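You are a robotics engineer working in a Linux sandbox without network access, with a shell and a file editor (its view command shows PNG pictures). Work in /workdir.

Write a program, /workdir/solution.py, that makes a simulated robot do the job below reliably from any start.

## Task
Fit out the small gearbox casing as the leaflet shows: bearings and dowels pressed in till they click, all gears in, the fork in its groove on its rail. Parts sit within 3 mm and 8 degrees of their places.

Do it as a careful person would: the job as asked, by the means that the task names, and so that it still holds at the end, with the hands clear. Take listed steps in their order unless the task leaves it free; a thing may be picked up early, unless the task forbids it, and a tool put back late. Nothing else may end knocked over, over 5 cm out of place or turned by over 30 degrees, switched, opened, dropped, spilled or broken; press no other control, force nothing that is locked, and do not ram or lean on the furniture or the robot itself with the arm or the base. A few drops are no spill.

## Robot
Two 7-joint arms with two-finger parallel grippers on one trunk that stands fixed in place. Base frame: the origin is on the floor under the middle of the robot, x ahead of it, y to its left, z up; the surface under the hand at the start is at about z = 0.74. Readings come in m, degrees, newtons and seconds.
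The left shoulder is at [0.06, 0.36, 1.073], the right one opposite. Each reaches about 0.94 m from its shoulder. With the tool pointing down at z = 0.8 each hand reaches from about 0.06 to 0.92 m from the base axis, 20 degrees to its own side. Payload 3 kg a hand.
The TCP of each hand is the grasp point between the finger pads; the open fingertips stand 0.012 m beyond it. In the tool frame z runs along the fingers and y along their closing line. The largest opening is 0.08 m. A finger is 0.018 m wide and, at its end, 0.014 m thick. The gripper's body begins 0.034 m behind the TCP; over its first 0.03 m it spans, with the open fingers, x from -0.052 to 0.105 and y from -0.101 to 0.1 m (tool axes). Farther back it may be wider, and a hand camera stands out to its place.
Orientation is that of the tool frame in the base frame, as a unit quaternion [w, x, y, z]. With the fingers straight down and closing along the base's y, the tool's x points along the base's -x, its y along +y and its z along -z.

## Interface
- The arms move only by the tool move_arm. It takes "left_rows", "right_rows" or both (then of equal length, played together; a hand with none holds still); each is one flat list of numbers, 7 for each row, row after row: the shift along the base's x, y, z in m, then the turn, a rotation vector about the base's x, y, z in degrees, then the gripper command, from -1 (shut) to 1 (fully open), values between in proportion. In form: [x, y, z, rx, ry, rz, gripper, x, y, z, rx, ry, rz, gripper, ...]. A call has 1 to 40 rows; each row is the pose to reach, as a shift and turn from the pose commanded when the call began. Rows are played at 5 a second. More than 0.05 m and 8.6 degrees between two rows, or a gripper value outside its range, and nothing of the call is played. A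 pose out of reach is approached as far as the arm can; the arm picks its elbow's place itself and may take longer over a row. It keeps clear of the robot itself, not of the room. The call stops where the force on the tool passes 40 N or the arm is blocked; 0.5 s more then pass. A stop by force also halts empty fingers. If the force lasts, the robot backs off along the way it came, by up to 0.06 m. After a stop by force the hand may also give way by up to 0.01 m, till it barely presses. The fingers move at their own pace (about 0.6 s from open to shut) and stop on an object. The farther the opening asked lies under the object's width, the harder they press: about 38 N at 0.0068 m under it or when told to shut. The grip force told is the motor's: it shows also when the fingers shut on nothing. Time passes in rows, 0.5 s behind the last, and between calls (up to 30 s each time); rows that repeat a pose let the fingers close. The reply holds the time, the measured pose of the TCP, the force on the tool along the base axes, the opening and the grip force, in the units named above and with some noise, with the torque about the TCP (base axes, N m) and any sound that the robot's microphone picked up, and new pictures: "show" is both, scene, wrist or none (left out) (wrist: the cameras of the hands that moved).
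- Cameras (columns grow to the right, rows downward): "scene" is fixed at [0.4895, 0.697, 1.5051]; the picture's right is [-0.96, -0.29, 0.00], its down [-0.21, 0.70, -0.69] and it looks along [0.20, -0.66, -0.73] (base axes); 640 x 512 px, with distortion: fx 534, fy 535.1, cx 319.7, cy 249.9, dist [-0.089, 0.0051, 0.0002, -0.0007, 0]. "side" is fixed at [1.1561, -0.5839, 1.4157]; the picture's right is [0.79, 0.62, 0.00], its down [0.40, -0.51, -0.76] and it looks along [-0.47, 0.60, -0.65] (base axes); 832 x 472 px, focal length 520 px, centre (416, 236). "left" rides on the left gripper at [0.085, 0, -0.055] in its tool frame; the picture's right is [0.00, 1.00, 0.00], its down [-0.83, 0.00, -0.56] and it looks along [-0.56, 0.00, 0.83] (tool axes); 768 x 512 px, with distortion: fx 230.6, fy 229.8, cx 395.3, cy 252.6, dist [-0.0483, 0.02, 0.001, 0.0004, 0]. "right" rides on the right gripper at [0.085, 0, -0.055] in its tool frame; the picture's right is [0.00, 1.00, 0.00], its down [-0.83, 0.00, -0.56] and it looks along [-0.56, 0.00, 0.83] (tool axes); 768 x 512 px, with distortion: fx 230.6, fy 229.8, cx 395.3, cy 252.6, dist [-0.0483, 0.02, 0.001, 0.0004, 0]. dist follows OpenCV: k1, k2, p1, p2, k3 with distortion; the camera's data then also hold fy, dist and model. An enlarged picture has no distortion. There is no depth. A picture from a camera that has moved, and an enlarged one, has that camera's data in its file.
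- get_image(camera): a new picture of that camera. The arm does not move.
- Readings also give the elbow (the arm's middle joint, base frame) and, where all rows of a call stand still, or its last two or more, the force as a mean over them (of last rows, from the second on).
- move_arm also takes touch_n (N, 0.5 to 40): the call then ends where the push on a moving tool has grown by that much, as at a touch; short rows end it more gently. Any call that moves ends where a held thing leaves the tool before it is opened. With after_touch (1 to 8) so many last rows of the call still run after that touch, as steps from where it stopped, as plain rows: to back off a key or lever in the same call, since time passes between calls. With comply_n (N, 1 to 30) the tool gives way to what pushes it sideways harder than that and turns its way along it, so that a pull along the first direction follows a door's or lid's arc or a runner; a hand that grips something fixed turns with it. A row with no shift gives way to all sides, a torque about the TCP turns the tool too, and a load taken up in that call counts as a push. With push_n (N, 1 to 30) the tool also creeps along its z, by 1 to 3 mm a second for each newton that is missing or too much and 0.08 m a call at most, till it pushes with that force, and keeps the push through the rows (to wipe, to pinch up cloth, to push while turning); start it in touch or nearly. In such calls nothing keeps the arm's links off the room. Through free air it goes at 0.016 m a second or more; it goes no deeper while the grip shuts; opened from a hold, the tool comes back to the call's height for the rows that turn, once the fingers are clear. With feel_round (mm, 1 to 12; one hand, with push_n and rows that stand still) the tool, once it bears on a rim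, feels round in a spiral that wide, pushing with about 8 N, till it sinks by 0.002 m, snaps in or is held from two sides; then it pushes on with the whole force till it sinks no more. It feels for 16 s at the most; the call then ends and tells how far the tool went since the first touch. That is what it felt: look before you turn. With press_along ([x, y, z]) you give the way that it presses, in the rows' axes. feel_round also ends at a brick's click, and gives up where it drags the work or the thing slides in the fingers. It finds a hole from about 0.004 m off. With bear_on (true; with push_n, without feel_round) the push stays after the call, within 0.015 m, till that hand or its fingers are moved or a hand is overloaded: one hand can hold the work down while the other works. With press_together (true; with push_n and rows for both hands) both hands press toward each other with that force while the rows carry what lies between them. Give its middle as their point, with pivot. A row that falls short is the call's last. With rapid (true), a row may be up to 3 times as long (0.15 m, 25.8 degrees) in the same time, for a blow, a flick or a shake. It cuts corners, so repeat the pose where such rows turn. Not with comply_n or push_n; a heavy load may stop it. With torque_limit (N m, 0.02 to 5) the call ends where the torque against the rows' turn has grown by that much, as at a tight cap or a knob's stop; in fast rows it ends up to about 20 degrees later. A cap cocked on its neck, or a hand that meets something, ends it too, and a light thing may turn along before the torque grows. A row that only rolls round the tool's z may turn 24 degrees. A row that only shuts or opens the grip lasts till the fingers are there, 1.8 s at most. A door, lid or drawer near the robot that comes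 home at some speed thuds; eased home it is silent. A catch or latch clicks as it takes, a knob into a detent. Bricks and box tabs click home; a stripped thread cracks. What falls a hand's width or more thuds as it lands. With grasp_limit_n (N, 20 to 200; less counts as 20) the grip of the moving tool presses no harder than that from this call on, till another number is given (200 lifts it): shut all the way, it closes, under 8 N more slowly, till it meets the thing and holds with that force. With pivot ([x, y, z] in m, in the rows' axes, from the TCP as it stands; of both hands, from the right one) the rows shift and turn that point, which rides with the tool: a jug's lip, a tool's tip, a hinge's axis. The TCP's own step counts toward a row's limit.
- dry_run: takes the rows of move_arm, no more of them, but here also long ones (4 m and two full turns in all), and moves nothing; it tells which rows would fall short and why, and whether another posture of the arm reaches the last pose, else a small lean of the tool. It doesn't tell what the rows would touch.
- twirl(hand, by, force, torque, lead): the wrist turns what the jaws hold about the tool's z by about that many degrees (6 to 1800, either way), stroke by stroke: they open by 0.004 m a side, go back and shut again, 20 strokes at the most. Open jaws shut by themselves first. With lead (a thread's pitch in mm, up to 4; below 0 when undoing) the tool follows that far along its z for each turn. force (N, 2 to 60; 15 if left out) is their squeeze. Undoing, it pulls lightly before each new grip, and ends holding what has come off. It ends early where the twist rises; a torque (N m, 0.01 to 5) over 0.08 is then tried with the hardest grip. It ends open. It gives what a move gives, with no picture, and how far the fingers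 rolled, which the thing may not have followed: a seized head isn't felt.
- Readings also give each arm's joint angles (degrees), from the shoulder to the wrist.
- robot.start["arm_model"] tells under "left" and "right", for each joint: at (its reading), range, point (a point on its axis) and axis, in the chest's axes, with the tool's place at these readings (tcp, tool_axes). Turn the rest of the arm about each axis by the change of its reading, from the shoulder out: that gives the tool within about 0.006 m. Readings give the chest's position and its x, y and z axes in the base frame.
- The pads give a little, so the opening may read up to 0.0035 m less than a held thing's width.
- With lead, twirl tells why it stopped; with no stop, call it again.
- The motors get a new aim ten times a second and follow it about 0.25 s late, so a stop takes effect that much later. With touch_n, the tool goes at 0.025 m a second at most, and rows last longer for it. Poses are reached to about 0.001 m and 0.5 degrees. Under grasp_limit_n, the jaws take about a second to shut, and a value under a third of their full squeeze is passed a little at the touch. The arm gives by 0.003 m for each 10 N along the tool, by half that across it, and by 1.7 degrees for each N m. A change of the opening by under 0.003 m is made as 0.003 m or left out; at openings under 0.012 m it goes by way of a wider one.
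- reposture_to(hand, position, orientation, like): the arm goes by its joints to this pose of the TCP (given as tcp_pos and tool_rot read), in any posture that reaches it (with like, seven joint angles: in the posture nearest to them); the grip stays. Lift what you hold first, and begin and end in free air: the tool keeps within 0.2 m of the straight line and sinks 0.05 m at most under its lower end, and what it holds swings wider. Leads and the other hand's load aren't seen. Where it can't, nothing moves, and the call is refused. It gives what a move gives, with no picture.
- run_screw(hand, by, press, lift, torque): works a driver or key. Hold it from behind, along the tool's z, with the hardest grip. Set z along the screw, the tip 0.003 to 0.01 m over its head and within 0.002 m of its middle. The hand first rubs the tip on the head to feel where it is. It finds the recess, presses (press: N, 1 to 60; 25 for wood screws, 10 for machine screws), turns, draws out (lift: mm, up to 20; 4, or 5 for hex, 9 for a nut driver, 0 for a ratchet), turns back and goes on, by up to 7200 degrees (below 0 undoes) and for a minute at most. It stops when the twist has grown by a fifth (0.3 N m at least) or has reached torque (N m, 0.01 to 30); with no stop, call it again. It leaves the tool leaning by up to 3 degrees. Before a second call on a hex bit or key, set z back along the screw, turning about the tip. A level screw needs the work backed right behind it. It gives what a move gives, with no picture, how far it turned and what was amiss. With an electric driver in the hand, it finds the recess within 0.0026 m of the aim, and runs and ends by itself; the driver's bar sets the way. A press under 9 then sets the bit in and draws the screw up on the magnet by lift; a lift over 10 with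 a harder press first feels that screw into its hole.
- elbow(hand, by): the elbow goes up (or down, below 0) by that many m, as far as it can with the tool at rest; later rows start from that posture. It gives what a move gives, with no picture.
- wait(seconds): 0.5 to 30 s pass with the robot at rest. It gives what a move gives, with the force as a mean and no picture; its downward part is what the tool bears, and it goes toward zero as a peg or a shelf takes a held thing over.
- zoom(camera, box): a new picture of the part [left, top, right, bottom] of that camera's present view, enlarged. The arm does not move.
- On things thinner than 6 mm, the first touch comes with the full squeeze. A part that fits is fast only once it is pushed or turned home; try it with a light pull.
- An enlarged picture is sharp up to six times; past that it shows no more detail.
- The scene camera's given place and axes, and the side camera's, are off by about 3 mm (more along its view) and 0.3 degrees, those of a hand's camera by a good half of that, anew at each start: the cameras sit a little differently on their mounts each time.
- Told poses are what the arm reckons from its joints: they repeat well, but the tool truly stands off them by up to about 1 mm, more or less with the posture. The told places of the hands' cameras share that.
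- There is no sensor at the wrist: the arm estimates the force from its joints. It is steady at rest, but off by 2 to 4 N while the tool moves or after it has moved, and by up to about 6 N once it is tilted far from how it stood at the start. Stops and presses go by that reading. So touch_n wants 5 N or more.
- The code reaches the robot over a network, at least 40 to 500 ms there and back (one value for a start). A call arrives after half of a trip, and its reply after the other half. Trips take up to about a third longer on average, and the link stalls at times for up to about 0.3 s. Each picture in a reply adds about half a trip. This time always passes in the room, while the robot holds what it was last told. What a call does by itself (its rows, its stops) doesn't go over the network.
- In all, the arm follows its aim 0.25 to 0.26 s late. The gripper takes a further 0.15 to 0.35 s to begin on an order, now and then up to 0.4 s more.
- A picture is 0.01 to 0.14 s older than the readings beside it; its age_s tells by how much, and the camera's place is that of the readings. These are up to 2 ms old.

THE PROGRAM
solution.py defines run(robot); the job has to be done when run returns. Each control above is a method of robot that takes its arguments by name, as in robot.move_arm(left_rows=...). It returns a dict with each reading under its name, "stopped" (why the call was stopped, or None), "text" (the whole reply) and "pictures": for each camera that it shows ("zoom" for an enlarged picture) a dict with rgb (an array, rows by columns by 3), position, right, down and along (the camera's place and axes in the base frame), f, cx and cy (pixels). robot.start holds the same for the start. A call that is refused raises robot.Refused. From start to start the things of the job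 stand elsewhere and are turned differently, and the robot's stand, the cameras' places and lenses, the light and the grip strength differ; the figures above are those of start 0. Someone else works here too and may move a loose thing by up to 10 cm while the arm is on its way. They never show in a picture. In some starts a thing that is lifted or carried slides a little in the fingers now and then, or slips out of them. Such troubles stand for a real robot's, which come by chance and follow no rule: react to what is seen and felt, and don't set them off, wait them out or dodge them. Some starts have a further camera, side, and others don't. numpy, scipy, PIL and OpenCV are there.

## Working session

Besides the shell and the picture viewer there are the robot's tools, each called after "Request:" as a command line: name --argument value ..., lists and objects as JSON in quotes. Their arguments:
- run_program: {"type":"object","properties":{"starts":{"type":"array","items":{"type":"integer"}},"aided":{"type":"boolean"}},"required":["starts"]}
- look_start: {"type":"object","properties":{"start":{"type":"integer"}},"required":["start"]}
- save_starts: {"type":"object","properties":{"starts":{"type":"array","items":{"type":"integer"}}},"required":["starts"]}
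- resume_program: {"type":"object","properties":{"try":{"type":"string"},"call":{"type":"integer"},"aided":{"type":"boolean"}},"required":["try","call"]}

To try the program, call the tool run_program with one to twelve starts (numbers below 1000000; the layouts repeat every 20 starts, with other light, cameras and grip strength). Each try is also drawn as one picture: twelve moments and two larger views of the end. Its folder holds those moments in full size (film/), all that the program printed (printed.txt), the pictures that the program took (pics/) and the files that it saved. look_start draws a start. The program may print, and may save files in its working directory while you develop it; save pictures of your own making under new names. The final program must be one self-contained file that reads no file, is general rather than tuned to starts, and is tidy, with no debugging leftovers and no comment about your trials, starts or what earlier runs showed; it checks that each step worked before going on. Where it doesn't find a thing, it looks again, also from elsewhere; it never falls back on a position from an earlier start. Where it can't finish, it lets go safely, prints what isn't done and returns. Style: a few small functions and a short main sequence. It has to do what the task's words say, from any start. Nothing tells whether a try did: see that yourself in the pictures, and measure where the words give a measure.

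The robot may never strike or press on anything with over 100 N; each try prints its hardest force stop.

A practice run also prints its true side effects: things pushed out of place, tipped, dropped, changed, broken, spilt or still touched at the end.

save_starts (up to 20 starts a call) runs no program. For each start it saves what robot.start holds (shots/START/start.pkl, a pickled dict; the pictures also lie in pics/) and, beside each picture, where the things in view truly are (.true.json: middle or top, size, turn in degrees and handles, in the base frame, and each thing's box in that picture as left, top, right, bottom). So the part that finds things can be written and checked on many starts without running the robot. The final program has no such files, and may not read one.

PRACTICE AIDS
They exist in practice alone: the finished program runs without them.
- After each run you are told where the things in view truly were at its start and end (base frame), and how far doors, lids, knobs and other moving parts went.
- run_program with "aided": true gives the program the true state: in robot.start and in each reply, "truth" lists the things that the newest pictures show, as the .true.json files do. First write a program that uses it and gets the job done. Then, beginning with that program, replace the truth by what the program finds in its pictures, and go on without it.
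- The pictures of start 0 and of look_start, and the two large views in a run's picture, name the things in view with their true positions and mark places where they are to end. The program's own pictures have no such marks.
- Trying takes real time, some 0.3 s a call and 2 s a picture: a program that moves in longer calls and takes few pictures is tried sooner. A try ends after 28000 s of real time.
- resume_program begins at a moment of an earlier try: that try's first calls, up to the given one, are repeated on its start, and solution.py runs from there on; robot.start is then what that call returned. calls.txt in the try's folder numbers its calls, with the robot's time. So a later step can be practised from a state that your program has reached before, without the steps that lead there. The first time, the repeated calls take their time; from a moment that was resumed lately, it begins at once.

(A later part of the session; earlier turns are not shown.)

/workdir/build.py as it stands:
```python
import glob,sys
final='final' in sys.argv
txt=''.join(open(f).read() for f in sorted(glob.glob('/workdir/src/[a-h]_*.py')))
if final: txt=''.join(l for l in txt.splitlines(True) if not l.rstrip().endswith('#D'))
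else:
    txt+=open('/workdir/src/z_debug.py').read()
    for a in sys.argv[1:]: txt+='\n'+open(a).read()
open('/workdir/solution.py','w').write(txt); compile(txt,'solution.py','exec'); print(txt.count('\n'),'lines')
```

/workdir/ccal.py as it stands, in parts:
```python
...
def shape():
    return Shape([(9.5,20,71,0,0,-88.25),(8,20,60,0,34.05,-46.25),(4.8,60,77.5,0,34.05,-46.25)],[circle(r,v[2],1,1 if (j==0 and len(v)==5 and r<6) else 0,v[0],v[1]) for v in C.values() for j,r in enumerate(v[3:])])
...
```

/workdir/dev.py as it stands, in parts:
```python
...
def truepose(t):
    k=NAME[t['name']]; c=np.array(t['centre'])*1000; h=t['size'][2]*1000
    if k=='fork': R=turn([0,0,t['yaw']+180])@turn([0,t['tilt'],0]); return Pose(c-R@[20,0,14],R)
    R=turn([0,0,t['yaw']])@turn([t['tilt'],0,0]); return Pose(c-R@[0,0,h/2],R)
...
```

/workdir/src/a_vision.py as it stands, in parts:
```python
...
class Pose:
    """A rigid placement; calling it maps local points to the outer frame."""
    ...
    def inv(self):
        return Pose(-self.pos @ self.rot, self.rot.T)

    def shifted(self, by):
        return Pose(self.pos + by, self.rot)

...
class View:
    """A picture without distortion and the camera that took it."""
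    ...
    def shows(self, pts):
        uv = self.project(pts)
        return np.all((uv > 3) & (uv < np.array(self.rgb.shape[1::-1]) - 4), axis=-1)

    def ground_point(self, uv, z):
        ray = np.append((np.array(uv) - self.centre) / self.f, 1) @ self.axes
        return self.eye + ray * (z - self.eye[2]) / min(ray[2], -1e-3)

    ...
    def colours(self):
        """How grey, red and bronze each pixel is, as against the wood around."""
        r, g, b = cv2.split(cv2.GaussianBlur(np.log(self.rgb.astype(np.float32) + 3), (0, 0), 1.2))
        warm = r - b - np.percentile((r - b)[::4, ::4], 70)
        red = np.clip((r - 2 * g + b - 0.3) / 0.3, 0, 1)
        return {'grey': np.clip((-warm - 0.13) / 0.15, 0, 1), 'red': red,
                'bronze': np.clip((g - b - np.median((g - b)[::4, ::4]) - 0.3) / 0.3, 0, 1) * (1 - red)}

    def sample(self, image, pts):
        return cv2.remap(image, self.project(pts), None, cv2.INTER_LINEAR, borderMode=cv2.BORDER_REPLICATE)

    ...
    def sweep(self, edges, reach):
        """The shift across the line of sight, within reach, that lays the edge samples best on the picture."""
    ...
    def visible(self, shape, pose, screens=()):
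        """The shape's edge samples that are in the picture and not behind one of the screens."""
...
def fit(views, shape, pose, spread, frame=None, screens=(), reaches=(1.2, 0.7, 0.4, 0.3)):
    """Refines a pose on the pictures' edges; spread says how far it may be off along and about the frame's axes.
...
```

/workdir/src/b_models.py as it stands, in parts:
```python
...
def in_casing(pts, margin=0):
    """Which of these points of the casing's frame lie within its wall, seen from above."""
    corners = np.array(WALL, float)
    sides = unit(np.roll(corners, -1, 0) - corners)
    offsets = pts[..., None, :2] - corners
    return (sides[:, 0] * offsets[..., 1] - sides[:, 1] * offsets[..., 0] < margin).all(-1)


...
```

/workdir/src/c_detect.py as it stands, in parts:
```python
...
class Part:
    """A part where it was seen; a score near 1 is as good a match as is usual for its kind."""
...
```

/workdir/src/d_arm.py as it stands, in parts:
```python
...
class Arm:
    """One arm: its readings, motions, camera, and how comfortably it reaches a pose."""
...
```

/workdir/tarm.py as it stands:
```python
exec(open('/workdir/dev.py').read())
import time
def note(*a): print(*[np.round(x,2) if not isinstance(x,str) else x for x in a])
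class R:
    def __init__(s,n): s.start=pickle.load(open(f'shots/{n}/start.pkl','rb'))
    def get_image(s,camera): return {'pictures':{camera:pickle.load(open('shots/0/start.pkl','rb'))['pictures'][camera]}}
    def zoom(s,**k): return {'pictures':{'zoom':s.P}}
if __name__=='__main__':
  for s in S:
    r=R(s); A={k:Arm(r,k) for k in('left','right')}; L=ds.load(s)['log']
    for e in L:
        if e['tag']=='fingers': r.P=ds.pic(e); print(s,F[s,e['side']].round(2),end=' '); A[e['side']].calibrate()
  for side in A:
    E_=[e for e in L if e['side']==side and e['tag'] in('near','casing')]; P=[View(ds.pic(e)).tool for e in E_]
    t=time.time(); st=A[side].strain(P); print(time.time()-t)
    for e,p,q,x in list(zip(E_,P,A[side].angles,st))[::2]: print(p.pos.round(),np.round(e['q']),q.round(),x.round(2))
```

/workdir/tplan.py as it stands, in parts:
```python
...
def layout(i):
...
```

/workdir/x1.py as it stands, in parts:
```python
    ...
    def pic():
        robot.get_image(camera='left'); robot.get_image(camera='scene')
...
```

Request:
resume_program --try "012_start19" --call 359

```text
start 19: the program ran to its end; ended at 697 s after 50 calls; force stops 1, the hardest at 40 N; side effects: gc dowel is still touched; picture: runs/013_start19/film.png
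truly, at the start (base frame, m): ring magnet middle [0.412, -0.097, 0.757], turned 46.0 degrees; final drive wheel middle [0.379, 0.263, 0.787], turned 59.0 degrees; two-gear layshaft middle [0.54, 0.125, 0.791], turned -90.0 degrees; reverse gear middle [0.575, -0.22, 0.758], turned -90.0 degrees; grooved drive shaft middle [0.496, 0.285, 0.79], turned -58.0 degrees; bronze selector fork middle [0.456, -0.403, 0.751], turned 35.0 degrees; selector rail middle [0.43, 0.115, 0.797], turned -90.0 degrees; red-sealed bearing middle [0.507, -0.235, 0.758], turned -19.0 degrees; small sealed bearing middle [0.393, -0.192, 0.757], turned -17.0 degrees; small sealed bearing middle [0.443, -0.248, 0.757], turned 52.0 degrees; locating dowel middle [0.602, -0.309, 0.757], turned 63.0 degrees; locating dowel middle [0.51, -0.33, 0.757], turned -111.0 degrees; casing parts board middle [0.49, -0.05, 0.756], turned -90.0 degrees; small gearbox casing middle [0.523, -0.049, 0.785], turned -90.0 degrees; gearbox leaflet middle [0.828, -0.108, 0.873], turned -100.0 degrees
truly, at the end (base frame, m): ring magnet middle [0.483, -0.067, 0.773], turned 46.0 degrees; final drive wheel middle [0.525, 0.007, 0.797], turned 59.0 degrees; two-gear layshaft middle [0.525, -0.045, 0.799], turned -90.0 degrees; reverse gear middle [0.559, -0.091, 0.807], turned 14.0 degrees; grooved drive shaft middle [0.525, -0.091, 0.812], turned -57.0 degrees; bronze selector fork middle [0.525, -0.113, 0.826], turned -89.0 degrees; selector rail middle [0.525, -0.133, 0.817], turned -90.0 degrees; red-sealed bearing middle [0.525, 0.007, 0.774], turned 39.0 degrees; small sealed bearing middle [0.525, -0.045, 0.775], turned -76.0 degrees; small sealed bearing middle [0.525, -0.091, 0.775], turned 7.0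 degrees; locating dowel middle [0.367, -0.46, 1.015], turned -89.0 degrees; locating dowel middle [0.51, -0.33, 0.757], turned -111.0 degrees; casing parts board middle [0.49, -0.05, 0.756], turned -90.0 degrees; small gearbox casing middle [0.523, -0.049, 0.785], turned -90.0 degrees; blue work shorts middle [0.911, 0.324, 0.773], its own corners (two of the hem, then the upper outer ends) [[0.859, 0.333, 0.741], [0.864, 0.216, 0.741], [0.972, 0.202, 0.743], [0.999, 0.351, 0.743]], the middle of its top edge [0.927, 0.246, 0.741], 18% lying open; gearbox leaflet middle [0.828, -0.108, 0.873], turned -100.0 degrees
start [ 490.4 -179.1  882. ] [ 80.2  21.  111.1] [1.9, -0.2, -0.5] [-48.4, 40.2, 47.1, 130.8, 53.1, 67.8, -155.1] [0.2691, -0.505, 1.278] None
[0. 0. 0. 0.] [[   3.   29.   -6.  128.   73.   92. -165.]
 [   2.   33.   -4.  127.   73.   91. -168.]
 [  -0.   38.   -2.  124.   73.   89. -170.]
 [  -2.   43.    0.  122.   72.   87. -171.]]
0 [ 490.  -178.3  870.4] [ 80.   21.1 111.2] [-1.7, 2.8, 0.5] [-47.5, 42.0, 46.1, 130.2, 52.4, 67.0, -155.7] [0.2751, -0.507, 1.2699] None
1 [ 490.3 -178.5  857.5] [ 80.   21.1 111.2] [1.5, 3.2, 1.7] [-46.6, 43.9, 45.0, 129.4, 51.7, 66.1, -156.4] [0.2819, -0.51, 1.26] None
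2 [ 489.7 -177.3  851.8] [ 79.6  20.9 111.1] [0.2, 3.0, 0.2] [-46.1, 44.5, 44.6, 129.2, 51.5, 65.3, -156.6] [0.2841, -0.509, 1.257] stopped in row 4 (right hand): the force on the tool changed by as much as was asked; the commanded pose now lies on the row's line, as far along as the tool got
(0, 0, 0) [0. 0. 0. 0. 0. 0.] [-0.71  0.44  0.23]
(0, 0, 0) [0. 0. 0. 0. 0. 0.] [-0.71  0.34  0.23]
(0, 0, 0) [0. 0. 0. 0. 0. 0.] [-0.71  0.44  0.23]
(0.5, 0, 0) [-0.5  0.   0.   0.   0.   0. ] [-0.71  0.44  0.23]
(0.5, 0, 0) [-0.1  0.4 -0.1  0.   0.   0. ] [-0.61  0.04  0.03]
(0.5, 0, 0) [-0.6  0.4  0.   0.   0.   0. ] [-0.61  0.14  0.03]
(0, 0, -10) [-0.6  0.   0.1  0.   0.   0. ] [-0.51  0.64  0.03]
(0, 0, -10) [-0.6  0.2 -0.3  0.   0.   0. ] [-0.61  0.44  0.43]
(0, 0, 0) [-0.7  0.2 -0.3  0.   0.   0. ] [-0.51  0.44  0.43]
(0, 0, 0) [-0.7  0.2 -0.3  0.   0.   0. ] [-0.51  0.44  0.43]
(0, 0, 10) [-0.7 -0.1 -0.2  0.   0.   0. ] [-0.61  0.34  0.13]
(0, 0, 10) [-0.5  0.2  0.1  0.   0.   0. ] [-0.81  0.24 -0.07]
(0, 0, -6) [-0.5 -0.2  0.3  0.   0.   0. ] [-0.61  0.64  0.23]
(0, 0, -6) [-0.4 -0.2 -0.1  0.   0.   0. ] [-0.81  0.54  0.63]
(0, -0.5, 0) [-0.4  0.3  0.1  0.   0.   0. ] [-0.81  0.54  0.53]
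(0, -0.5, 0) [-0.2  0.1  0.1  0.   0.   0. ] [-0.41  0.44  0.23]
(0, 0, 0) [-0.2  0.1  0.2  0.   0.   0. ] [-0.41  0.44  0.23]
wait [-0.2  0.1  0.2  0.   0.   0. ]
wait [-0.2  0.1  0.2  0.   0.   0. ]
wait [-0.2  0.1  0.2  0.   0.   0. ]
```

```bash
cd /workdir
cat > fset.py <<'E'
"""test set for the Finder: (tag, view, casing, target, radius, truth parts)"""
from tplan import *
import os
def true_parts(truth,casing,loose_only=True):
    P=[Part(KIND[NAME[t['name']]],truepose(t)) for t in truth if t['name'] in NAME and abs(t['centre'][1]*1000-casing.pos[1])<650]
    return P
def old_set(starts=S):
    for s in starts:
        casing,parts=layout(s); L=ds.load(s)['log']
        for i,e in enumerate(L):
            if e['tag'] in('survey','wide') and not(s==17 and e['tag']=='wide'):
                v=View(ds.pic(e),F[s,e['side']]); wide=e['tag']=='wide'
                yield f'{s}{e["tag"][0]}{i}',v,casing,(np.array(e['t']['centre'])*1000 if wide else v.ground_point((384,256),752)),(60 if wide else 190),parts,[]
def load(d,name,D=None):
    D=D or pickle.load(open(d+'/data.pkl','rb')); e=D[name]; P=dict(e['P'])
    P['rgb']=cv2.imread(sorted(glob.glob(d+'/pics/*_zoom.png'))[e['z']-1])[:,:,::-1].copy(); v=View(P); v.eye=e['eye']; return v,e
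def new_set(pat):
    for d in sorted(glob.glob('runs/'+pat)):
        D=pickle.load(open(d+'/data.pkl','rb'))
        for name in D:
            if name.endswith('seen') and D[name]['truth']:
                v,e=load(d,name,D); casing=Pose(*e['casing']); parts=true_parts(e['truth'],casing)
                fitted=[p for p in parts if in_casing(casing.inv()(p.middle),30) and p.middle[2]>768]
                t=v.ground_point((384,256),752); yield d[5:]+'/'+name,v,casing,t,(140 if np.linalg.norm(t-v.eye)<245 else 190),[p for p in parts if p not in fitted],fitted
E
python - <<'E'
from fset import *
import collections
R_=collections.defaultdict(list)
for tag,v,casing,t,rad,parts,fitted in list(old_set())+list(new_set('012*')):
    C=v.colours()
    for p in parts:
        if np.linalg.norm((p.middle-t)[:2])<rad and v.shows(p.pose(p.kind.shape.skin)).all():
            pose=p.pose.shifted(v.sweep(v.visible(p.kind.shape,p.pose),3))
            pose,q=fit([v],p.kind.shape,pose,(3,3,3,5,5,5),reaches=(1.8,1.2,.8))
            R_[p.kind.name].append((q/p.kind.usual,v.sample(C[p.kind.colour],pose(p.kind.core)[None]).mean()))
for k,r in R_.items(): print(k,len(r),np.percentile(r,[0,3,10,50,90],axis=0).round(2).T.tolist())
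E
```

```text
selector fork 41 [[0.76, 0.79, 0.93, 0.99, 1.11], [0.0, 0.01, 0.24, 0.99, 1.0]]
small bearing 127 [[0.85, 0.88, 0.91, 1.0, 1.08], [0.25, 0.79, 0.95, 1.0, 1.0]]
dowel 108 [[0.75, 0.81, 0.87, 1.09, 1.19], [0.56, 0.96, 0.99, 1.0, 1.0]]
ring magnet 63 [[0.77, 0.79, 0.92, 0.98, 1.12], [0.98, 1.0, 1.0, 1.0, 1.0]]
reverse gear 47 [[0.61, 0.65, 0.75, 1.0, 1.11], [0.35, 0.37, 0.44, 0.81, 1.0]]
red bearing 55 [[0.84, 0.85, 0.91, 0.98, 1.04], [0.54, 0.97, 1.0, 1.0, 1.0]]
layshaft 50 [[0.8, 0.82, 0.84, 0.97, 1.1], [0.74, 0.89, 0.93, 0.97, 1.0]]
selector rail 65 [[0.55, 0.56, 0.67, 0.88, 1.02], [0.69, 0.71, 0.76, 1.0, 1.0]]
final drive wheel 40 [[0.36, 0.39, 0.41, 0.75, 1.11], [0.39, 0.43, 0.61, 0.97, 1.0]]
drive shaft 41 [[0.58, 0.59, 0.73, 1.05, 1.19], [0.52, 0.6, 0.61, 0.67, 0.96]]
```

```bash
cd /workdir && ls && wc -l src/*.py && cat build.py && cat src/a_vision.py
```

```text
__pycache__
ba.py
ba2.py
build.py
ccal.py
dev.py
ds.py
dv.py
fcal.py
fix.pkl
fset.py
lib0.py
m1.png
m2.png
mont.py
mount19.npy
mount19b.npy
pcal.py
pics
runs
shots
solution.py
src
start0
t1.py
t2.py
tab.py
tarm.py
tdet.py
tomo.py
tplan.py
x1.py
  247 src/a_vision.py
  176 src/b_models.py
  136 src/c_detect.py
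  154 src/d_arm.py
  131 src/e_plan.py
  166 src/f_bench.py
  159 src/g_work.py
   17 src/h_main.py
   67 src/z_debug.py
 1253 total
import glob,sys
final='final' in sys.argv
txt=''.join(open(f).read() for f in sorted(glob.glob('/workdir/src/[a-h]_*.py')))
if final: txt=''.join(l for l in txt.splitlines(True) if not l.rstrip().endswith('#D'))
else:
    txt+=open('/workdir/src/z_debug.py').read()
    for a in sys.argv[1:]: txt+='\n'+open(a).read()
open('/workdir/solution.py','w').write(txt); compile(txt,'solution.py','exec'); print(txt.count('\n'),'lines')
"""Fits out the small gearbox casing. Lengths are in mm and angles in degrees, in the base frame."""
import functools
from typing import NamedTuple

import cv2
import numpy as np
from scipy.spatial.transform import Rotation

UP = np.array([0.0, 0.0, 1.0])
CAMERA_AT = np.array([85.0, 0.0, -55.0])
CAMERA_AXES = np.array([[0, 1, 0], [-0.82693, 0, -0.56231], [-0.56231, 0, 0.82693]])


def unit(v):
    return v / np.maximum(np.linalg.norm(v, axis=-1, keepdims=True), 1e-9)


def turn(rotvec):
    return Rotation.from_rotvec(np.array(rotvec, float), degrees=True).as_matrix()


class Trouble(Exception):
    """A step has not worked out."""


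class Pose:
    """A rigid placement; calling it maps local points to the outer frame."""

    def __init__(self, pos=(0, 0, 0), rot=np.eye(3)):
        self.pos, self.rot = np.array(pos, float), np.array(rot, float)

    def __call__(self, pts):
        return np.asarray(pts, float) @ self.rot.T + self.pos

    def __mul__(self, other):
        return Pose(self(other.pos), self.rot @ other.rot)

    def inv(self):
        return Pose(-self.pos @ self.rot, self.rot.T)

    def shifted(self, by):
        return Pose(self.pos + by, self.rot)

    def raised(self, by):
        return self.shifted(by * UP)

    def angle_to(self, other):
        return float(np.degrees(Rotation.from_matrix(self.rot.T @ other.rot).magnitude()))

    @property
    def yaw(self):
        return float(np.degrees(np.arctan2(self.rot[1, 0], self.rot[0, 0])))

    @property
    def axis(self):
        return self.rot[:, 2]

    @property
    def tilt(self):
        return float(np.degrees(np.arccos(np.clip(self.rot[2, 2], -1, 1))))


def circle(r, z, weight=1, dark=0, x=0, y=0):
    """Edge samples: rows of point, tangent, weight and dark side (1 inside, -1 outside, 0 either)."""
    a = np.linspace(0, 2 * np.pi, int(np.clip(3 * r, 16, 64)), endpoint=False)
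    c, s, one = np.cos(a), np.sin(a), np.ones_like(a)
    return np.c_[x + r * c, y + r * s, z * one, -s, c, 0 * a, weight * one, dark * one]


def line(a, b, weight=1, dark=0, step=2):
    a, b = np.array(a, float), np.array(b, float)
    n = max(1, round(np.linalg.norm(b - a) / step))
    return np.c_[a + np.outer((np.arange(n) + 0.5) / n, b - a), np.tile([*unit(b - a), weight, dark], (n, 1))]


def spaced(first, last, step):
    return np.linspace(first, last, 1 + int(np.ceil(abs(last - first) / step)))


def disc(radius, z, step, filled):
    return np.array([(r * np.cos(a), r * np.sin(a), z) for r in (spaced(0, radius, step) if filled else [radius])
                     for a in spaced(0, 2 * np.pi, step / max(r, 0.1))])


def placed(edges, pose):
    return np.c_[pose(edges[:, :3]), edges[:, 3:6] @ pose.rot.T, edges[:, 6:]]


def contrast(change, dark):
    """How much a change of log colour looks like an edge with that dark side."""
    r, g, b = change[..., 0], change[..., 1], change[..., 2]
    mean = (r + g + b) / 3
    return np.sqrt(mean ** 2 + (r - g) ** 2 + (b - g) ** 2) * (mean * dark >= 0)


class View:
    """A picture without distortion and the camera that took it."""

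    def __init__(self, picture, eye_fix=np.zeros(3)):
        self.rgb = np.ascontiguousarray(picture['rgb'])
        self.f, self.centre = picture['f'], np.array([picture['cx'], picture['cy']])
        self.axes = Rotation.from_matrix([picture[k] for k in ('right', 'down', 'along')]).as_matrix()
        rot = self.axes.T @ CAMERA_AXES
        self.tool = Pose(1000 * np.array(picture['position']) - rot @ CAMERA_AT, rot)
        self.eye = self.tool(CAMERA_AT + eye_fix)
        self.log = np.log(self.rgb.astype(np.float32) + 20)
        self.blurs = {}

    def project(self, pts):
        q = (pts - self.eye) @ self.axes.T
        return (self.centre + self.f * q[..., :2] / np.maximum(q[..., 2:], 1)).astype(np.float32)

    def scale(self, point):
        """Pixels for each mm at that point."""
        return self.f / max((point - self.eye) @ self.axes[2], 1)

    def shows(self, pts):
        uv = self.project(pts)
        return np.all((uv > 3) & (uv < np.array(self.rgb.shape[1::-1]) - 4), axis=-1)

    def ground_point(self, uv, z):
        ray = np.append((np.array(uv) - self.centre) / self.f, 1) @ self.axes
        return self.eye + ray * (z - self.eye[2]) / min(ray[2], -1e-3)

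    def blurred(self, sigma):
        level = max(0, round(2 * np.log2(sigma / 0.8)))
        if level not in self.blurs:
            self.blurs[level] = cv2.GaussianBlur(self.log, (0, 0), 0.8 * 2 ** (level / 2))
        return self.blurs[level]

    def colours(self):
        """How grey, red and bronze each pixel is, as against the wood around."""
        r, g, b = cv2.split(cv2.GaussianBlur(np.log(self.rgb.astype(np.float32) + 3), (0, 0), 1.2))
        warm = r - b - np.percentile((r - b)[::4, ::4], 70)
        red = np.clip((r - 2 * g + b - 0.3) / 0.3, 0, 1)
        return {'grey': np.clip((-warm - 0.13) / 0.15, 0, 1), 'red': red,
                'bronze': np.clip((g - b - np.median((g - b)[::4, ::4]) - 0.3) / 0.3, 0, 1) * (1 - red)}

    def sample(self, image, pts):
        return cv2.remap(image, self.project(pts), None, cv2.INTER_LINEAR, borderMode=cv2.BORDER_REPLICATE)

    def find_edges(self, edges, reach):
        """For each edge sample: the way across it, how far off the picture's edge lies, and its clearness."""
        pts, tangents = edges[:, :3], edges[:, 3:6]
        across = unit(np.cross(pts - self.eye, tangents))
        scale = self.scale(pts.mean(0))
        step = max(reach / 5, 0.5 / scale)
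        offsets = np.arange(-12, 13) * step
        blurred = self.blurred(0.8 * step * scale)
        rays = pts[:, None] + offsets[:, None] * across[:, None]
        profile = sum(self.sample(blurred, rays + k * tangents[:, None]) for k in (-0.4, 0, 0.4)) / 3
        slope = contrast(profile[:, 2:] - profile[:, :-2], edges[:, 7:])
        before, here, after = slope[:, :-2], slope[:, 1:-1], slope[:, 2:]
        clear = here / (here + 0.06) * (here >= before) * (here >= after)
        best = np.arange(len(pts)), (clear * np.exp(-0.5 * (offsets[2:-2] / (6 * step)) ** 2)).argmax(1)
        nudge = 0.5 * (before - after)[best] / np.minimum((before - 2 * here + after)[best], -1e-6)
        return across, offsets[2:-2][best[1]] + step * np.clip(nudge, -1, 1), clear[best]

    def sweep(self, edges, reach):
        """The shift across the line of sight, within reach, that lays the edge samples best on the picture."""
        middle = edges[:, :3].mean(0)
        step = max(reach / 10, 0.3)
        sight = unit(middle - self.eye)
        side = unit(np.cross(self.axes[1], sight))
        shifts = np.mgrid[-reach:reach + 0.01:step, -reach:reach + 0.01:step].reshape(2, -1).T
        shifts = shifts @ np.array([side, np.cross(sight, side)])
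        across = step * 0.8 * unit(np.cross(edges[:, :3] - self.eye, edges[:, 3:6]))
        blurred = self.blurred(0.6 * step * self.scale(middle))
        pts = edges[:, :3] + shifts[:, None]
        slope = contrast(self.sample(blurred, pts + across) - self.sample(blurred, pts - across), edges[:, 7])
        return shifts[(slope / (slope + 0.25) @ edges[:, 6]).argmax()]

    def visible(self, shape, pose, screens=()):
        """The shape's edge samples that are in the picture and not behind one of the screens."""
        edges = placed(shape.outline(pose.inv()(self.eye)), pose)
        edges = edges[self.shows(edges[:, :3])]
        for screen, at in screens:
            edges = edges[~screen.hides(at.inv()(edges[:, :3]), at.inv()(self.eye))]
        return edges


class Shape:
    """Upright cylinders (radius, foot, top, edge weight, x, y) with further edges drawn on them."""

    def __init__(self, solids, marks=(), dark=0):
        self.solids = np.array([(*s, 0, 0)[:6] for s in solids], float)
        self.dark = dark
        rims = [circle(r, z, w, 0, x, y) for r, *ends, w, x, y in self.solids if w for z in ends]
        self.edges = np.vstack([*rims, *marks])
        self.height = self.solids[:, 2].max()
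        self.skin = np.vstack([circle(r, z, x=x, y=y)[:, :3] for r, foot, top, _, x, y in self.solids
                               for z in np.linspace(foot, top, 2 + int((top - foot) / 6))])

    def cloud(self, step):
        """Points all over the surface, about a step apart."""
        return np.vstack([(x, y, 0) + disc(r, z, step, filled=z in (foot, top)) for r, foot, top, _, x, y in self.solids
                          for z in spaced(foot, top, step)])

    def hides(self, pts, eye):
        r, foot, top, _, x, y = self.solids.T[:, :, None]
        dx, dy, dz = (eye - pts).T + 1e-9
        px, py = pts[:, 0] - x, pts[:, 1] - y
        one, other = (foot + 0.1 - pts[:, 2]) / dz, (top - 0.1 - pts[:, 2]) / dz
        enter, leave = np.maximum(np.minimum(one, other), 0), np.minimum(np.maximum(one, other), 1)
        t = np.clip(-(px * dx + py * dy) / (dx * dx + dy * dy), enter, leave)
        return ((enter < leave) & (np.hypot(px + t * dx, py + t * dy) < r - 0.15)).any(0)

    def outline(self, eye):
        edges = [self.edges]
        for r, foot, top, weight, x, y in self.solids:
            away = np.hypot(eye[0] - x, eye[1] - y)
            if weight and away > r and top - foot > 3:
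                for side in (-1, 1):
                    a = np.arctan2(eye[1] - y, eye[0] - x) + side * np.arccos(r / away)
                    at = x + r * np.cos(a), y + r * np.sin(a)
                    edges.append(line((*at, foot), (*at, top), weight, side * self.dark))
        edges = np.vstack(edges)
        return edges[~self.hides(edges[:, :3], eye)]


def fit(views, shape, pose, spread, frame=None, screens=(), reaches=(1.2, 0.7, 0.4, 0.3)):
    """Refines a pose on the pictures' edges; spread says how far it may be off along and about the frame's axes.

    Returns the pose and the share of the shape's edges that the pictures bear out.
    """
    frame = frame or Pose(pose((0, 0, shape.height / 2)))
    now, x = pose, np.zeros(6)
    for reach in reaches:
        rows = []
        for view in views:
            edges = view.visible(shape, now, screens)
            if len(edges) > 5:
                across, off, clear = view.find_edges(edges, reach)
                lever = np.radians(np.cross(edges[:, :3] - frame.pos, across))
                slopes = np.c_[across @ frame.rot, lever @ frame.rot]
                blur = max(0.5 * reach, 0.7 / view.scale(frame.pos))
                rows.append(np.c_[slopes, off + slopes @ x, clear, edges[:, 6], blur / edges[:, 6]])
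        if not rows:
            return pose, 0
        rows = np.vstack(rows)
        slopes, (off, clear, weight, slack) = rows[:, :6], rows[:, 6:].T
        for _ in range(5):
            agree = clear / (1 + ((off - slopes @ x) / slack) ** 2)
            weighted = slopes.T * agree / (2 * slack) ** 2
            x = np.linalg.solve(weighted @ slopes + np.diag(1 / np.square(spread)), weighted @ off)
        now = frame * Pose(x[:3], turn(x[3:])) * frame.inv() * pose
    return now, float(agree @ weight / weight.sum())
```

```bash
cd /workdir && cat src/b_models.py src/c_detect.py
```

```text
class Fork(Shape):
    """The selector fork: a hub, and a two-pronged plate that points along x."""

    HALF = [(8.5, 6.2), (23.5, 11), (34.5, 20), (50, 20), (50, 15.5), (46.5, 13.3), (37, 13.3), (28.5, 6), (28.5, 0)]
    UNDER, OVER = 12.6, 17.6

    def __init__(self):
        plate = [(r, self.UNDER, self.OVER, 0, x, k * y) for r, x, y in
                 ((6, 14, 0), (7.5, 21, 0), (3, 29, 11), (3, 35, 15.5), (3, 41, 16.6), (3, 47, 17)) for k in (1, -1)]
        corners = self.HALF + [(x, -y) for x, y in self.HALF[-2::-1]]
        self.rim = np.vstack([line((*a, 0), (*b, 0)) for a, b in zip(corners, corners[1:])])
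        super().__init__([(10.35, 0.85, 27.1, 1)] + plate,
                         [circle(6.2, 28.1), circle(5.3, 27, dark=1), placed(self.rim, Pose(self.OVER * UP))])

    def outline(self, eye):
        facing = (np.cross(UP, self.rim[:, 3:6]) * (eye - self.rim[:, :3])).sum(1) > 0
        under = placed(self.rim[facing], Pose(self.UNDER * UP))
        return np.vstack([super().outline(eye), under[~self.hides(under[:, :3], eye)]])


class Kind:
    """A kind of part.

    Its colour shows at the core's rings (radius, height, x). A good fit from afar reaches the usual quality. It can
    rest at the tilts given. It is gripped with the TCP at that height on its axis, where it has that width.
    """

    def __init__(self, name, shape, colour, core, usual, tilts, grip, width, two_way=False):
        self.name, self.shape, self.colour, self.usual, self.tilts = name, shape, colour, usual, tilts
        self.grip, self.width, self.two_way = grip, width, two_way
        self.core = np.vstack([circle(r, z, x=x)[::3, :3] for r, z, x in [(*c, 0)[:3] for c in core]])
        self.rim = shape.skin[np.hypot(*shape.skin[:, :2].T).argmax()]
        self.cloud = shape.cloud(1.5)
        self.size = np.ptp(self.cloud, axis=0).max()


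BIG_BEARING = Kind(
    'red bearing',
    Shape([(19.96, 0.8, 11, 0.6)], [circle(16.5, 11.1), circle(12, 11.25), circle(8.5, 11.25), circle(19.2, 12, 0.6)]),
    'red', core=[(14.2, 11.2)], usual=0.62, tilts=(0, 22, 45), grip=17.5, width=40, two_way=True)
SMALL_BEARING = Kind(
    'small bearing',
    Shape([(15.95, 0.7, 9, 0.6)],
          [circle(13, 9.05, dark=1), circle(9, 9.25, dark=-1), circle(6, 9.25), circle(15.2, 10.05, 0.6)]),
    'grey', core=[(11, 9.2)], usual=0.6, tilts=(0, 22, 45), grip=16.5, width=32, two_way=True)
MAGNET = Kind(
    'ring magnet', Shape([(10.93, 0.8, 9.25, 1)], [circle(4.4, 9.25)], dark=1),
    'grey', core=[(8, 10)], usual=0.64, tilts=(0, 30), grip=14.5, width=22, two_way=True)
REVERSE_GEAR = Kind(
    'reverse gear', Shape([(17, 0, 12, 0.3)], [circle(13, 12, dark=-1), circle(7.9, 12, dark=1), circle(5.3, 12)]),
    'grey', core=[(10.5, 12)], usual=0.68, tilts=(0, 22, 45), grip=14.5, width=33.5, two_way=True)
WHEEL = Kind(
    'final drive wheel',
    Shape([(8.1, 0, 19, 1), (11.5, 19, 22.5, 1), (39.3, 23.8, 37.9, 0.3), (12.95, 38.6, 47.2, 1),
           (9.03, 48.5, 70.5, 0.7)], [circle(8.15, 72, 0.7)]),
    'grey', core=[(20, 37), (34, 37)], usual=0.53, tilts=(0, 18, 38), grip=66, width=18)
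LAYSHAFT = Kind(
    'layshaft',
    Shape([(5.6, 0, 19, 1), (7.5, 19, 22, 0), (13, 22.5, 39, 0.3), (29.3, 42.5, 53.1, 0.3), (6.97, 53.8, 74.4, 1)],
          [circle(6.15, 75.7)]),
    'grey', core=[(13, 52), (24, 52)], usual=0.51, tilts=(0, 20, 60), grip=70, width=14)
DRIVE_SHAFT = Kind(
    'drive shaft',
    Shape([(5.6, 0, 19, 1), (8.5, 19, 39, 1), (16.9, 39, 53.9, 0.3), (9, 54, 59, 0), (17.95, 59.5, 62.9, 1),
           (12.5, 63, 72, 0.5), (17.95, 71.9, 75.1, 1), (7.47, 76.5, 100.5, 0.7)], [circle(6.65, 101.8, 0.7)]),
    'grey', core=[(12, 74), (3, 62), (3, 90)], usual=0.44, tilts=(0, 86), grip=93, width=15)
FORK = Kind(
    'selector fork', Fork(),
    'bronze', core=[(7, 26), (5, 16, 20), (1, 16, 26)], usual=0.55, tilts=(0, 18, 34), grip=24, width=21)
RAIL = Kind(
    'selector rail', Shape([(5, 1, 88.9, 1)], [circle(3.9, 0), circle(3.9, 90.4)]),
    'grey', core=[(2, 89)], usual=0.5, tilts=(0,), grip=86, width=10, two_way=True)
DOWEL = Kind(
    'dowel', Shape([(4.9, 0.95, 21.05, 1)], [circle(3.9, 0), circle(3.9, 22)], dark=1),
    'grey', core=[(2, 6), (2, 16)], usual=0.55, tilts=(0, 90), grip=18, width=10, two_way=True)

# The casing's frame lies on the table under the middle bearing seat, with y toward the big seat.
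TABLE_Z = 740.0
BIG_SEAT, MIDDLE_SEAT, THIRD_SEAT = (0, 51.9), (0, -0.05), (0, -46.15)
RAIL_BOSS, POST, PIN = (0, -88.2), (34.03, -46.2), (-42.95, -22.1)
NEAR_BOSS, FAR_BOSS = (-55.95, -104.15), (62.15, 85.7)
LUGS = [(-75.8, -17.8), (-64, 42.35), (-40.3, 97.55), (17.15, 110.4), (69.6, 8.3), (71.4, -52.3), (36, -102.05),
        (-17.4, -119.2), (-59.4, -74.75)]
WALL = [(-71, -25), (-66, 10), (-58, 55), (-45, 82), (-20, 100), (5, 105), (28, 96), (45, 75), (53, 45), (60, 0),
        (66, -35), (58, -62), (30, -98), (10, -116), (-8, -118), (-25, -104), (-56, -66), (-68, -45)]
RINGS = [(BIG_SEAT, 20.25), (MIDDLE_SEAT, 16.27), (THIRD_SEAT, 16.27)]
CASING = Shape(
    [(9.5, 12, 71.3, 0, *RAIL_BOSS), (8, 12, 60.4, 0, *POST), (4.8, 60, 78, 0, *POST), (3.6, 28, 40, 0, *PIN)]
    + [(9.5, 12, 55.2, 0, *at) for at in (NEAR_BOSS, FAR_BOSS)] + [(6.5, 12, 55.5, 0, *at) for at in LUGS]
    + [(r + 4, 20, 36, 0, *at) for at, r in RINGS],
    [circle(r, z, weight, dark, *at) for places, z, outer, inner in (
        (LUGS, 55.65, 6.55, 3.1), ([NEAR_BOSS, FAR_BOSS], 55.3, 9.45, 5.33), ([RAIL_BOSS], 71.35, 9.5, 5.25))
     for at in places for r, weight, dark in ((outer, 0.7, 0), (inner, 1, 1))]
    + [circle(r + more, 36.2, weight, 0, *at) for at, r in RINGS for more, weight in ((0, 0.8), (4.05, 0.5))]
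    + [circle(4.05, 78.6, 1, 0, *POST), circle(2.9, 40.25, 1, 0, *PIN)])
# The board and what is fixed on it: x and y limits, and the height of the top.
FIXTURES = [(-165, 95, -325, 315, 12), (-135, 65, 135, 305, 33), (-140, -50, -295, -255, 20),
            (50.5, 59.5, -284.5, -275.5, 26)]


class Seat(NamedTuple):
    """A place for a part in the casing's frame: the height of its foot when home and when it first enters."""

    name: str
    kind: Kind
    at: tuple
    foot: float
    mouth: float
    pressed: bool = False

    @property
    def pose(self):
        return Pose((*self.at, self.foot), turn(90 * UP))


JOB = [Seat('red bearing', BIG_BEARING, BIG_SEAT, 28, 36.2, pressed=True),
       Seat('middle bearing', SMALL_BEARING, MIDDLE_SEAT, 30, 36.2, pressed=True),
       Seat('third bearing', SMALL_BEARING, THIRD_SEAT, 30, 36.2, pressed=True),
       Seat('ring magnet', MAGNET, PIN, 28, 40.2),
       Seat('final drive wheel', WHEEL, BIG_SEAT, 21.5, 40),
       Seat('layshaft', LAYSHAFT, MIDDLE_SEAT, 21.5, 40),
       Seat('reverse gear', REVERSE_GEAR, POST, 60.6, 78.6),
       Seat('drive shaft', DRIVE_SHAFT, THIRD_SEAT, 21.5, 40),
       Seat('selector fork', FORK, RAIL_BOSS, 71.8, 79),
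       Seat('selector rail', RAIL, RAIL_BOSS, 40, 100),
       Seat('far dowel', DOWEL, FAR_BOSS, 44, 55.3, pressed=True),
       Seat('near dowel', DOWEL, NEAR_BOSS, 44, 55.3, pressed=True)]
# Holes where a part can be stood to take it anew.
STANDS = [Seat('near boss', DOWEL, NEAR_BOSS, 44.7, 55.3), Seat('wheel hole', WHEEL, (-90, 250), 13.5, 33),
          Seat('rail hole', RAIL, (-95, 160), 12, 33)]
STANDS += [Seat('shaft hole', kind, at, 13.5, 33) for kind in (LAYSHAFT, DRIVE_SHAFT) for at in ((15, 170), (25, 260))]


def in_casing(pts, margin=0):
    """Which of these points of the casing's frame lie within its wall, seen from above."""
    corners = np.array(WALL, float)
    sides = unit(np.roll(corners, -1, 0) - corners)
    offsets = pts[..., None, :2] - corners
    return (sides[:, 0] * offsets[..., 1] - sides[:, 1] * offsets[..., 0] < margin).all(-1)


def ground(casing, pts):
    """The height of what is fixed under these points."""
    local = casing.inv()(pts)
    x, y = local[..., 0], local[..., 1]
    height = 20.0 * in_casing(local)
    for x0, x1, y0, y1, top in FIXTURES:
        height = np.maximum(height, top * ((x0 <= x) & (x <= x1) & (y0 <= y) & (y <= y1)))
    return casing.pos[2] + height


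def box_points(x0, x1, y1, z0, z1, step):
    """Points on the sides and the far end of a box in the tool frame that reaches from y = 0 to y1."""
    box = np.stack(np.meshgrid(spaced(x0, x1, step), spaced(0, y1, step), spaced(z0, z1, step)), -1).reshape(-1, 3)
    return box[((box == (x0, y1, z1)) | (box == (x1, y1, z1))).any(1)]


@functools.cache
def hand_points(opening):
    """Points on the hand in the tool frame: tapering fingers, body, the box on it, camera, its bracket and wrist."""
    finger = box_points(-9, 9, 14.5, -34, 12, 3)
    finger[:, 1] = opening / 2 + finger[:, 1] * (1 + (12 - finger[:, 2]) / 55)
    half = np.vstack([finger, box_points(-23, 23, 101, -110, -34, 10), box_points(-52, -23, 35, -110, -42, 10),
                      box_points(60, 105, 25, -90, -47, 10), box_points(23, 60, 20, -110, -60, 10),
                      box_points(-48, 48, 40, -260, -80, 16)])
    return np.vstack([half, half * (1, -1, 1)])


@functools.cache
def hand_screen(opening):
    """The hand as a shape that hides things from its camera."""
    finger = [(4.5, -6, 11, x, out) for out in (4, 10.5) for x in (-5, 5)] + [(11, -22, -6, 0, 13), (11, -36, -22, 0, 17)]
    return Shape([(r, z0, z1, 0, x, k * (opening / 2 + out)) for k in (1, -1) for r, z0, z1, x, out in finger]
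                 + [(24, -110, -34, 0, 0, y) for y in range(-80, 81, 20)], [circle(1, 0)])


def find_casing(view):
    """The casing's pose from its grey outline and then its edges, and how well the picture bears it out."""
    cells = np.mgrid[-300:301:2, -340:341:2]
    middle = view.ground_point(np.array(view.rgb.shape[1::-1]) / 2, TABLE_Z + 50)
    plane = middle + np.stack([*cells, 0 * cells[0]], -1)
    grey = view.sample(view.colours()['grey'], plane) * view.shows(plane)
    patch = np.stack([*np.mgrid[-150:151:2, -150:151:2], np.zeros((151, 151))], -1)
    tries = []
    for yaw in range(-180, 180, 5):
        local = patch @ turn(yaw * UP)
        template = (2.0 * in_casing(local, 3) - in_casing(local, 25)).astype(np.float32)
        _, score, _, (j, i) = cv2.minMaxLoc(cv2.matchTemplate(grey, template, cv2.TM_CCORR))
        tries.append((score, yaw, plane[i + 75, j + 75] - 50 * UP))
    results = []
    for _, yaw, pos in sorted(tries, key=lambda t: -t[0])[:5]:
        pose = Pose(pos, turn(yaw * UP))
        pose = pose.shifted(view.sweep(view.visible(CASING, pose), 10))
        results.append(fit([view], CASING, pose, (6, 6, 3, 0.2, 0.2, 4), reaches=(3, 2, 1.4, 1, 0.7)))
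    return max(results, key=lambda r: r[1])


class Part:
    """A part where it was seen; a score near 1 is as good a match as is usual for its kind."""

    def __init__(self, kind, pose, score=1.0):
        self.kind, self.pose, self.score = kind, pose, score
        self.middle = pose(kind.core.mean(0))

    def covers(self, other, eye):
        """Whether this part stands in the same place of a picture as the other."""
        pts = other.pose(other.kind.core)
        behind = self.pose.inv()(pts + 150 * unit(pts - eye))
        return self.kind.shape.hides(behind, self.pose.inv()(eye)).mean() > 0.4


class Finder:
    """Looks for loose parts in one picture: spots by colour, coarse poses by edge direction, then a fit."""

    CELL, SPAN = 1.2, 12

    def __init__(self, view, casing):
        self.view, self.casing, self.colours = view, casing, view.colours()
        middle = view.ground_point(np.array(view.rgb.shape[1::-1]) / 2, casing.pos[2] + 20)
        self.shrink = 1 / (self.CELL * view.scale(middle))
        log = cv2.GaussianBlur(self.small(view.log), (0, 0), 0.6)
        gx, gy = cv2.Sobel(log, -1, 1, 0, scale=0.25), cv2.Sobel(log, -1, 0, 1, scale=0.25)
        slopes = np.array([contrast(gx * np.cos(a) + gy * np.sin(a), 0) for a in np.arange(8) * np.pi / 8])
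        self.busy = (slopes / (slopes + 0.25)).max(0)
        layers = [cv2.GaussianBlur(cv2.dilate(self.busy * (s / (slopes.max(0) + 1e-6)) ** 4, np.ones((2, 2))),
                                   (0, 0), 0.7) for s in slopes]
        layers = np.array(layers) - 0.5 * np.mean(layers, 0)
        layers = np.concatenate([layers, [self.small(c) for c in self.colours.values()]])
        padded = np.pad(layers, ((0, 0), (self.SPAN, self.SPAN), (self.SPAN, self.SPAN)))
        self.windows = np.lib.stride_tricks.sliding_window_view(padded, (2 * self.SPAN + 1,) * 2, (1, 2))

    def small(self, image):
        return cv2.resize(image, None, fx=self.shrink, fy=self.shrink, interpolation=cv2.INTER_AREA)

    def spots(self, colour):
        mask = self.small(self.colours[colour])
        mask = mask * np.clip(cv2.GaussianBlur(self.busy, (0, 0), 8) / 0.15, 0, 1) ** 2
        spots = []
        for sigma, least in ((16, 0.4), (7, 0.25), (2.5, 0.3)):
            level = cv2.GaussianBlur(mask, (0, 0), sigma)
            peaks = (level == cv2.dilate(level, np.ones((15, 15)))) & (level > least)
            for v, u in np.argwhere(peaks):
                if all(np.hypot(u - a, v - b) > 8 for a, b in spots):
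                    spots.append((u, v))
        return np.array(spots).reshape(-1, 2) / self.shrink

    def guesses(self, kind, spot):
        """The resting poses that put the part's coloured core on that spot."""
        near = self.view.ground_point(spot, self.casing.pos[2] + 20)
        levels = set(np.round(ground(self.casing, near + 18 * circle(1, 0)[::4, :3]), 1))
        if max(levels) > self.casing.pos[2] + 15:
            levels.add(round(self.casing.pos[2] + 12, 1))
        core = kind.core.mean(0)
        for tilt in kind.tilts:
            reach = kind.rim[0] if kind is FORK else np.sin(np.radians(tilt)) * kind.shape.height / 2
            count = max(8, int(reach)) if tilt or kind is FORK else 1
            for yaw in np.arange(count) * 360 / count:
                rot = turn(yaw * UP) @ turn((0, tilt, 0))
                rise = (rot @ core)[2] - (kind.shape.skin @ rot[2]).min()
                for level in levels:
                    yield Pose(self.view.ground_point(spot, level + rise) - rot @ core, rot)

    def match(self, kind, pose):
        """Slides a guess over the picture; returns its best score and pose."""
        view, core = self.view, pose(kind.core)
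        if not view.shows(core).all():
            return 0, pose
        u, v = (view.project(core) * self.shrink).astype(int).T
        filled = self.windows[8 + list(self.colours).index(kind.colour), v, u].mean(0)
        if filled.max() < 0.5:
            return 0, pose
        edges = view.visible(kind.shape, pose)
        uv = view.project(edges[:, :3])
        along = view.project(edges[:, :3] + edges[:, 3:6]) - uv
        layer = np.round(np.arctan2(along[:, 0], -along[:, 1]) / np.pi * 8).astype(int) % 8
        u, v = (uv * self.shrink).astype(int).T
        weight = np.sqrt(edges[:, 6]).astype(np.float32)
        score = np.tensordot(weight / weight.sum(), self.windows[layer, v, u], 1) * np.minimum(filled / 0.7, 1)
        shift = np.array(np.unravel_index(score.argmax(), score.shape)[::-1]) - self.SPAN
        middle = core.mean(0)
        moved = view.ground_point(view.project(middle) + shift / self.shrink, middle[2])
        return score.max(), pose.shifted(moved - middle)

    def confirm(self, kind, pose):
        """Fits a matched pose and scores it by its edges, its colour and how much of it is in the picture."""
        view = self.view
        pose, quality = fit([view], kind.shape, pose, (3, 3, 3, 5, 5, 5), reaches=(1.8, 1.2, 0.8))
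        filled = view.sample(self.colours[kind.colour], pose(kind.core)[None]).mean()
        whole = view.shows(pose(kind.shape.skin)).mean()
        return Part(kind, pose, quality / kind.usual * min(filled / 0.7, 1) * whole ** 2)

    def parts(self, kinds, around, radius, inside):
        """The parts of those kinds that are seen around a point; with inside, those over the casing as well."""
        found = []
        for colour in {kind.colour for kind in kinds}:
            for spot in self.spots(colour):
                rim, foot = (self.casing.inv()(self.view.ground_point(spot, self.casing.pos[2] + z)) for z in (55, 25))
                over = colour == 'grey' and (in_casing(rim, 4) or in_casing(foot))
                far = np.linalg.norm((self.casing(foot) - around)[:2]) > radius or np.abs(foot[:2]).max() > 640
                if far or over and not inside:
                    continue
                for kind in (k for k in kinds if k.colour == colour):
                    matches = sorted((self.match(kind, p) for p in self.guesses(kind, spot)), key=lambda m: -m[0])
                    found += [self.confirm(kind, pose) for score, pose in matches[:2]
                              if score > max(0.17, 0.85 * matches[0][0])]
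        kept = []
        for part in sorted(found, key=lambda p: -(p.score - 0.6) * np.sqrt(len(p.kind.shape.edges))):
            if part.score > 0.65 and not any(other.covers(part, self.view.eye) for other in kept):
                kept.append(part)
        return kept
```

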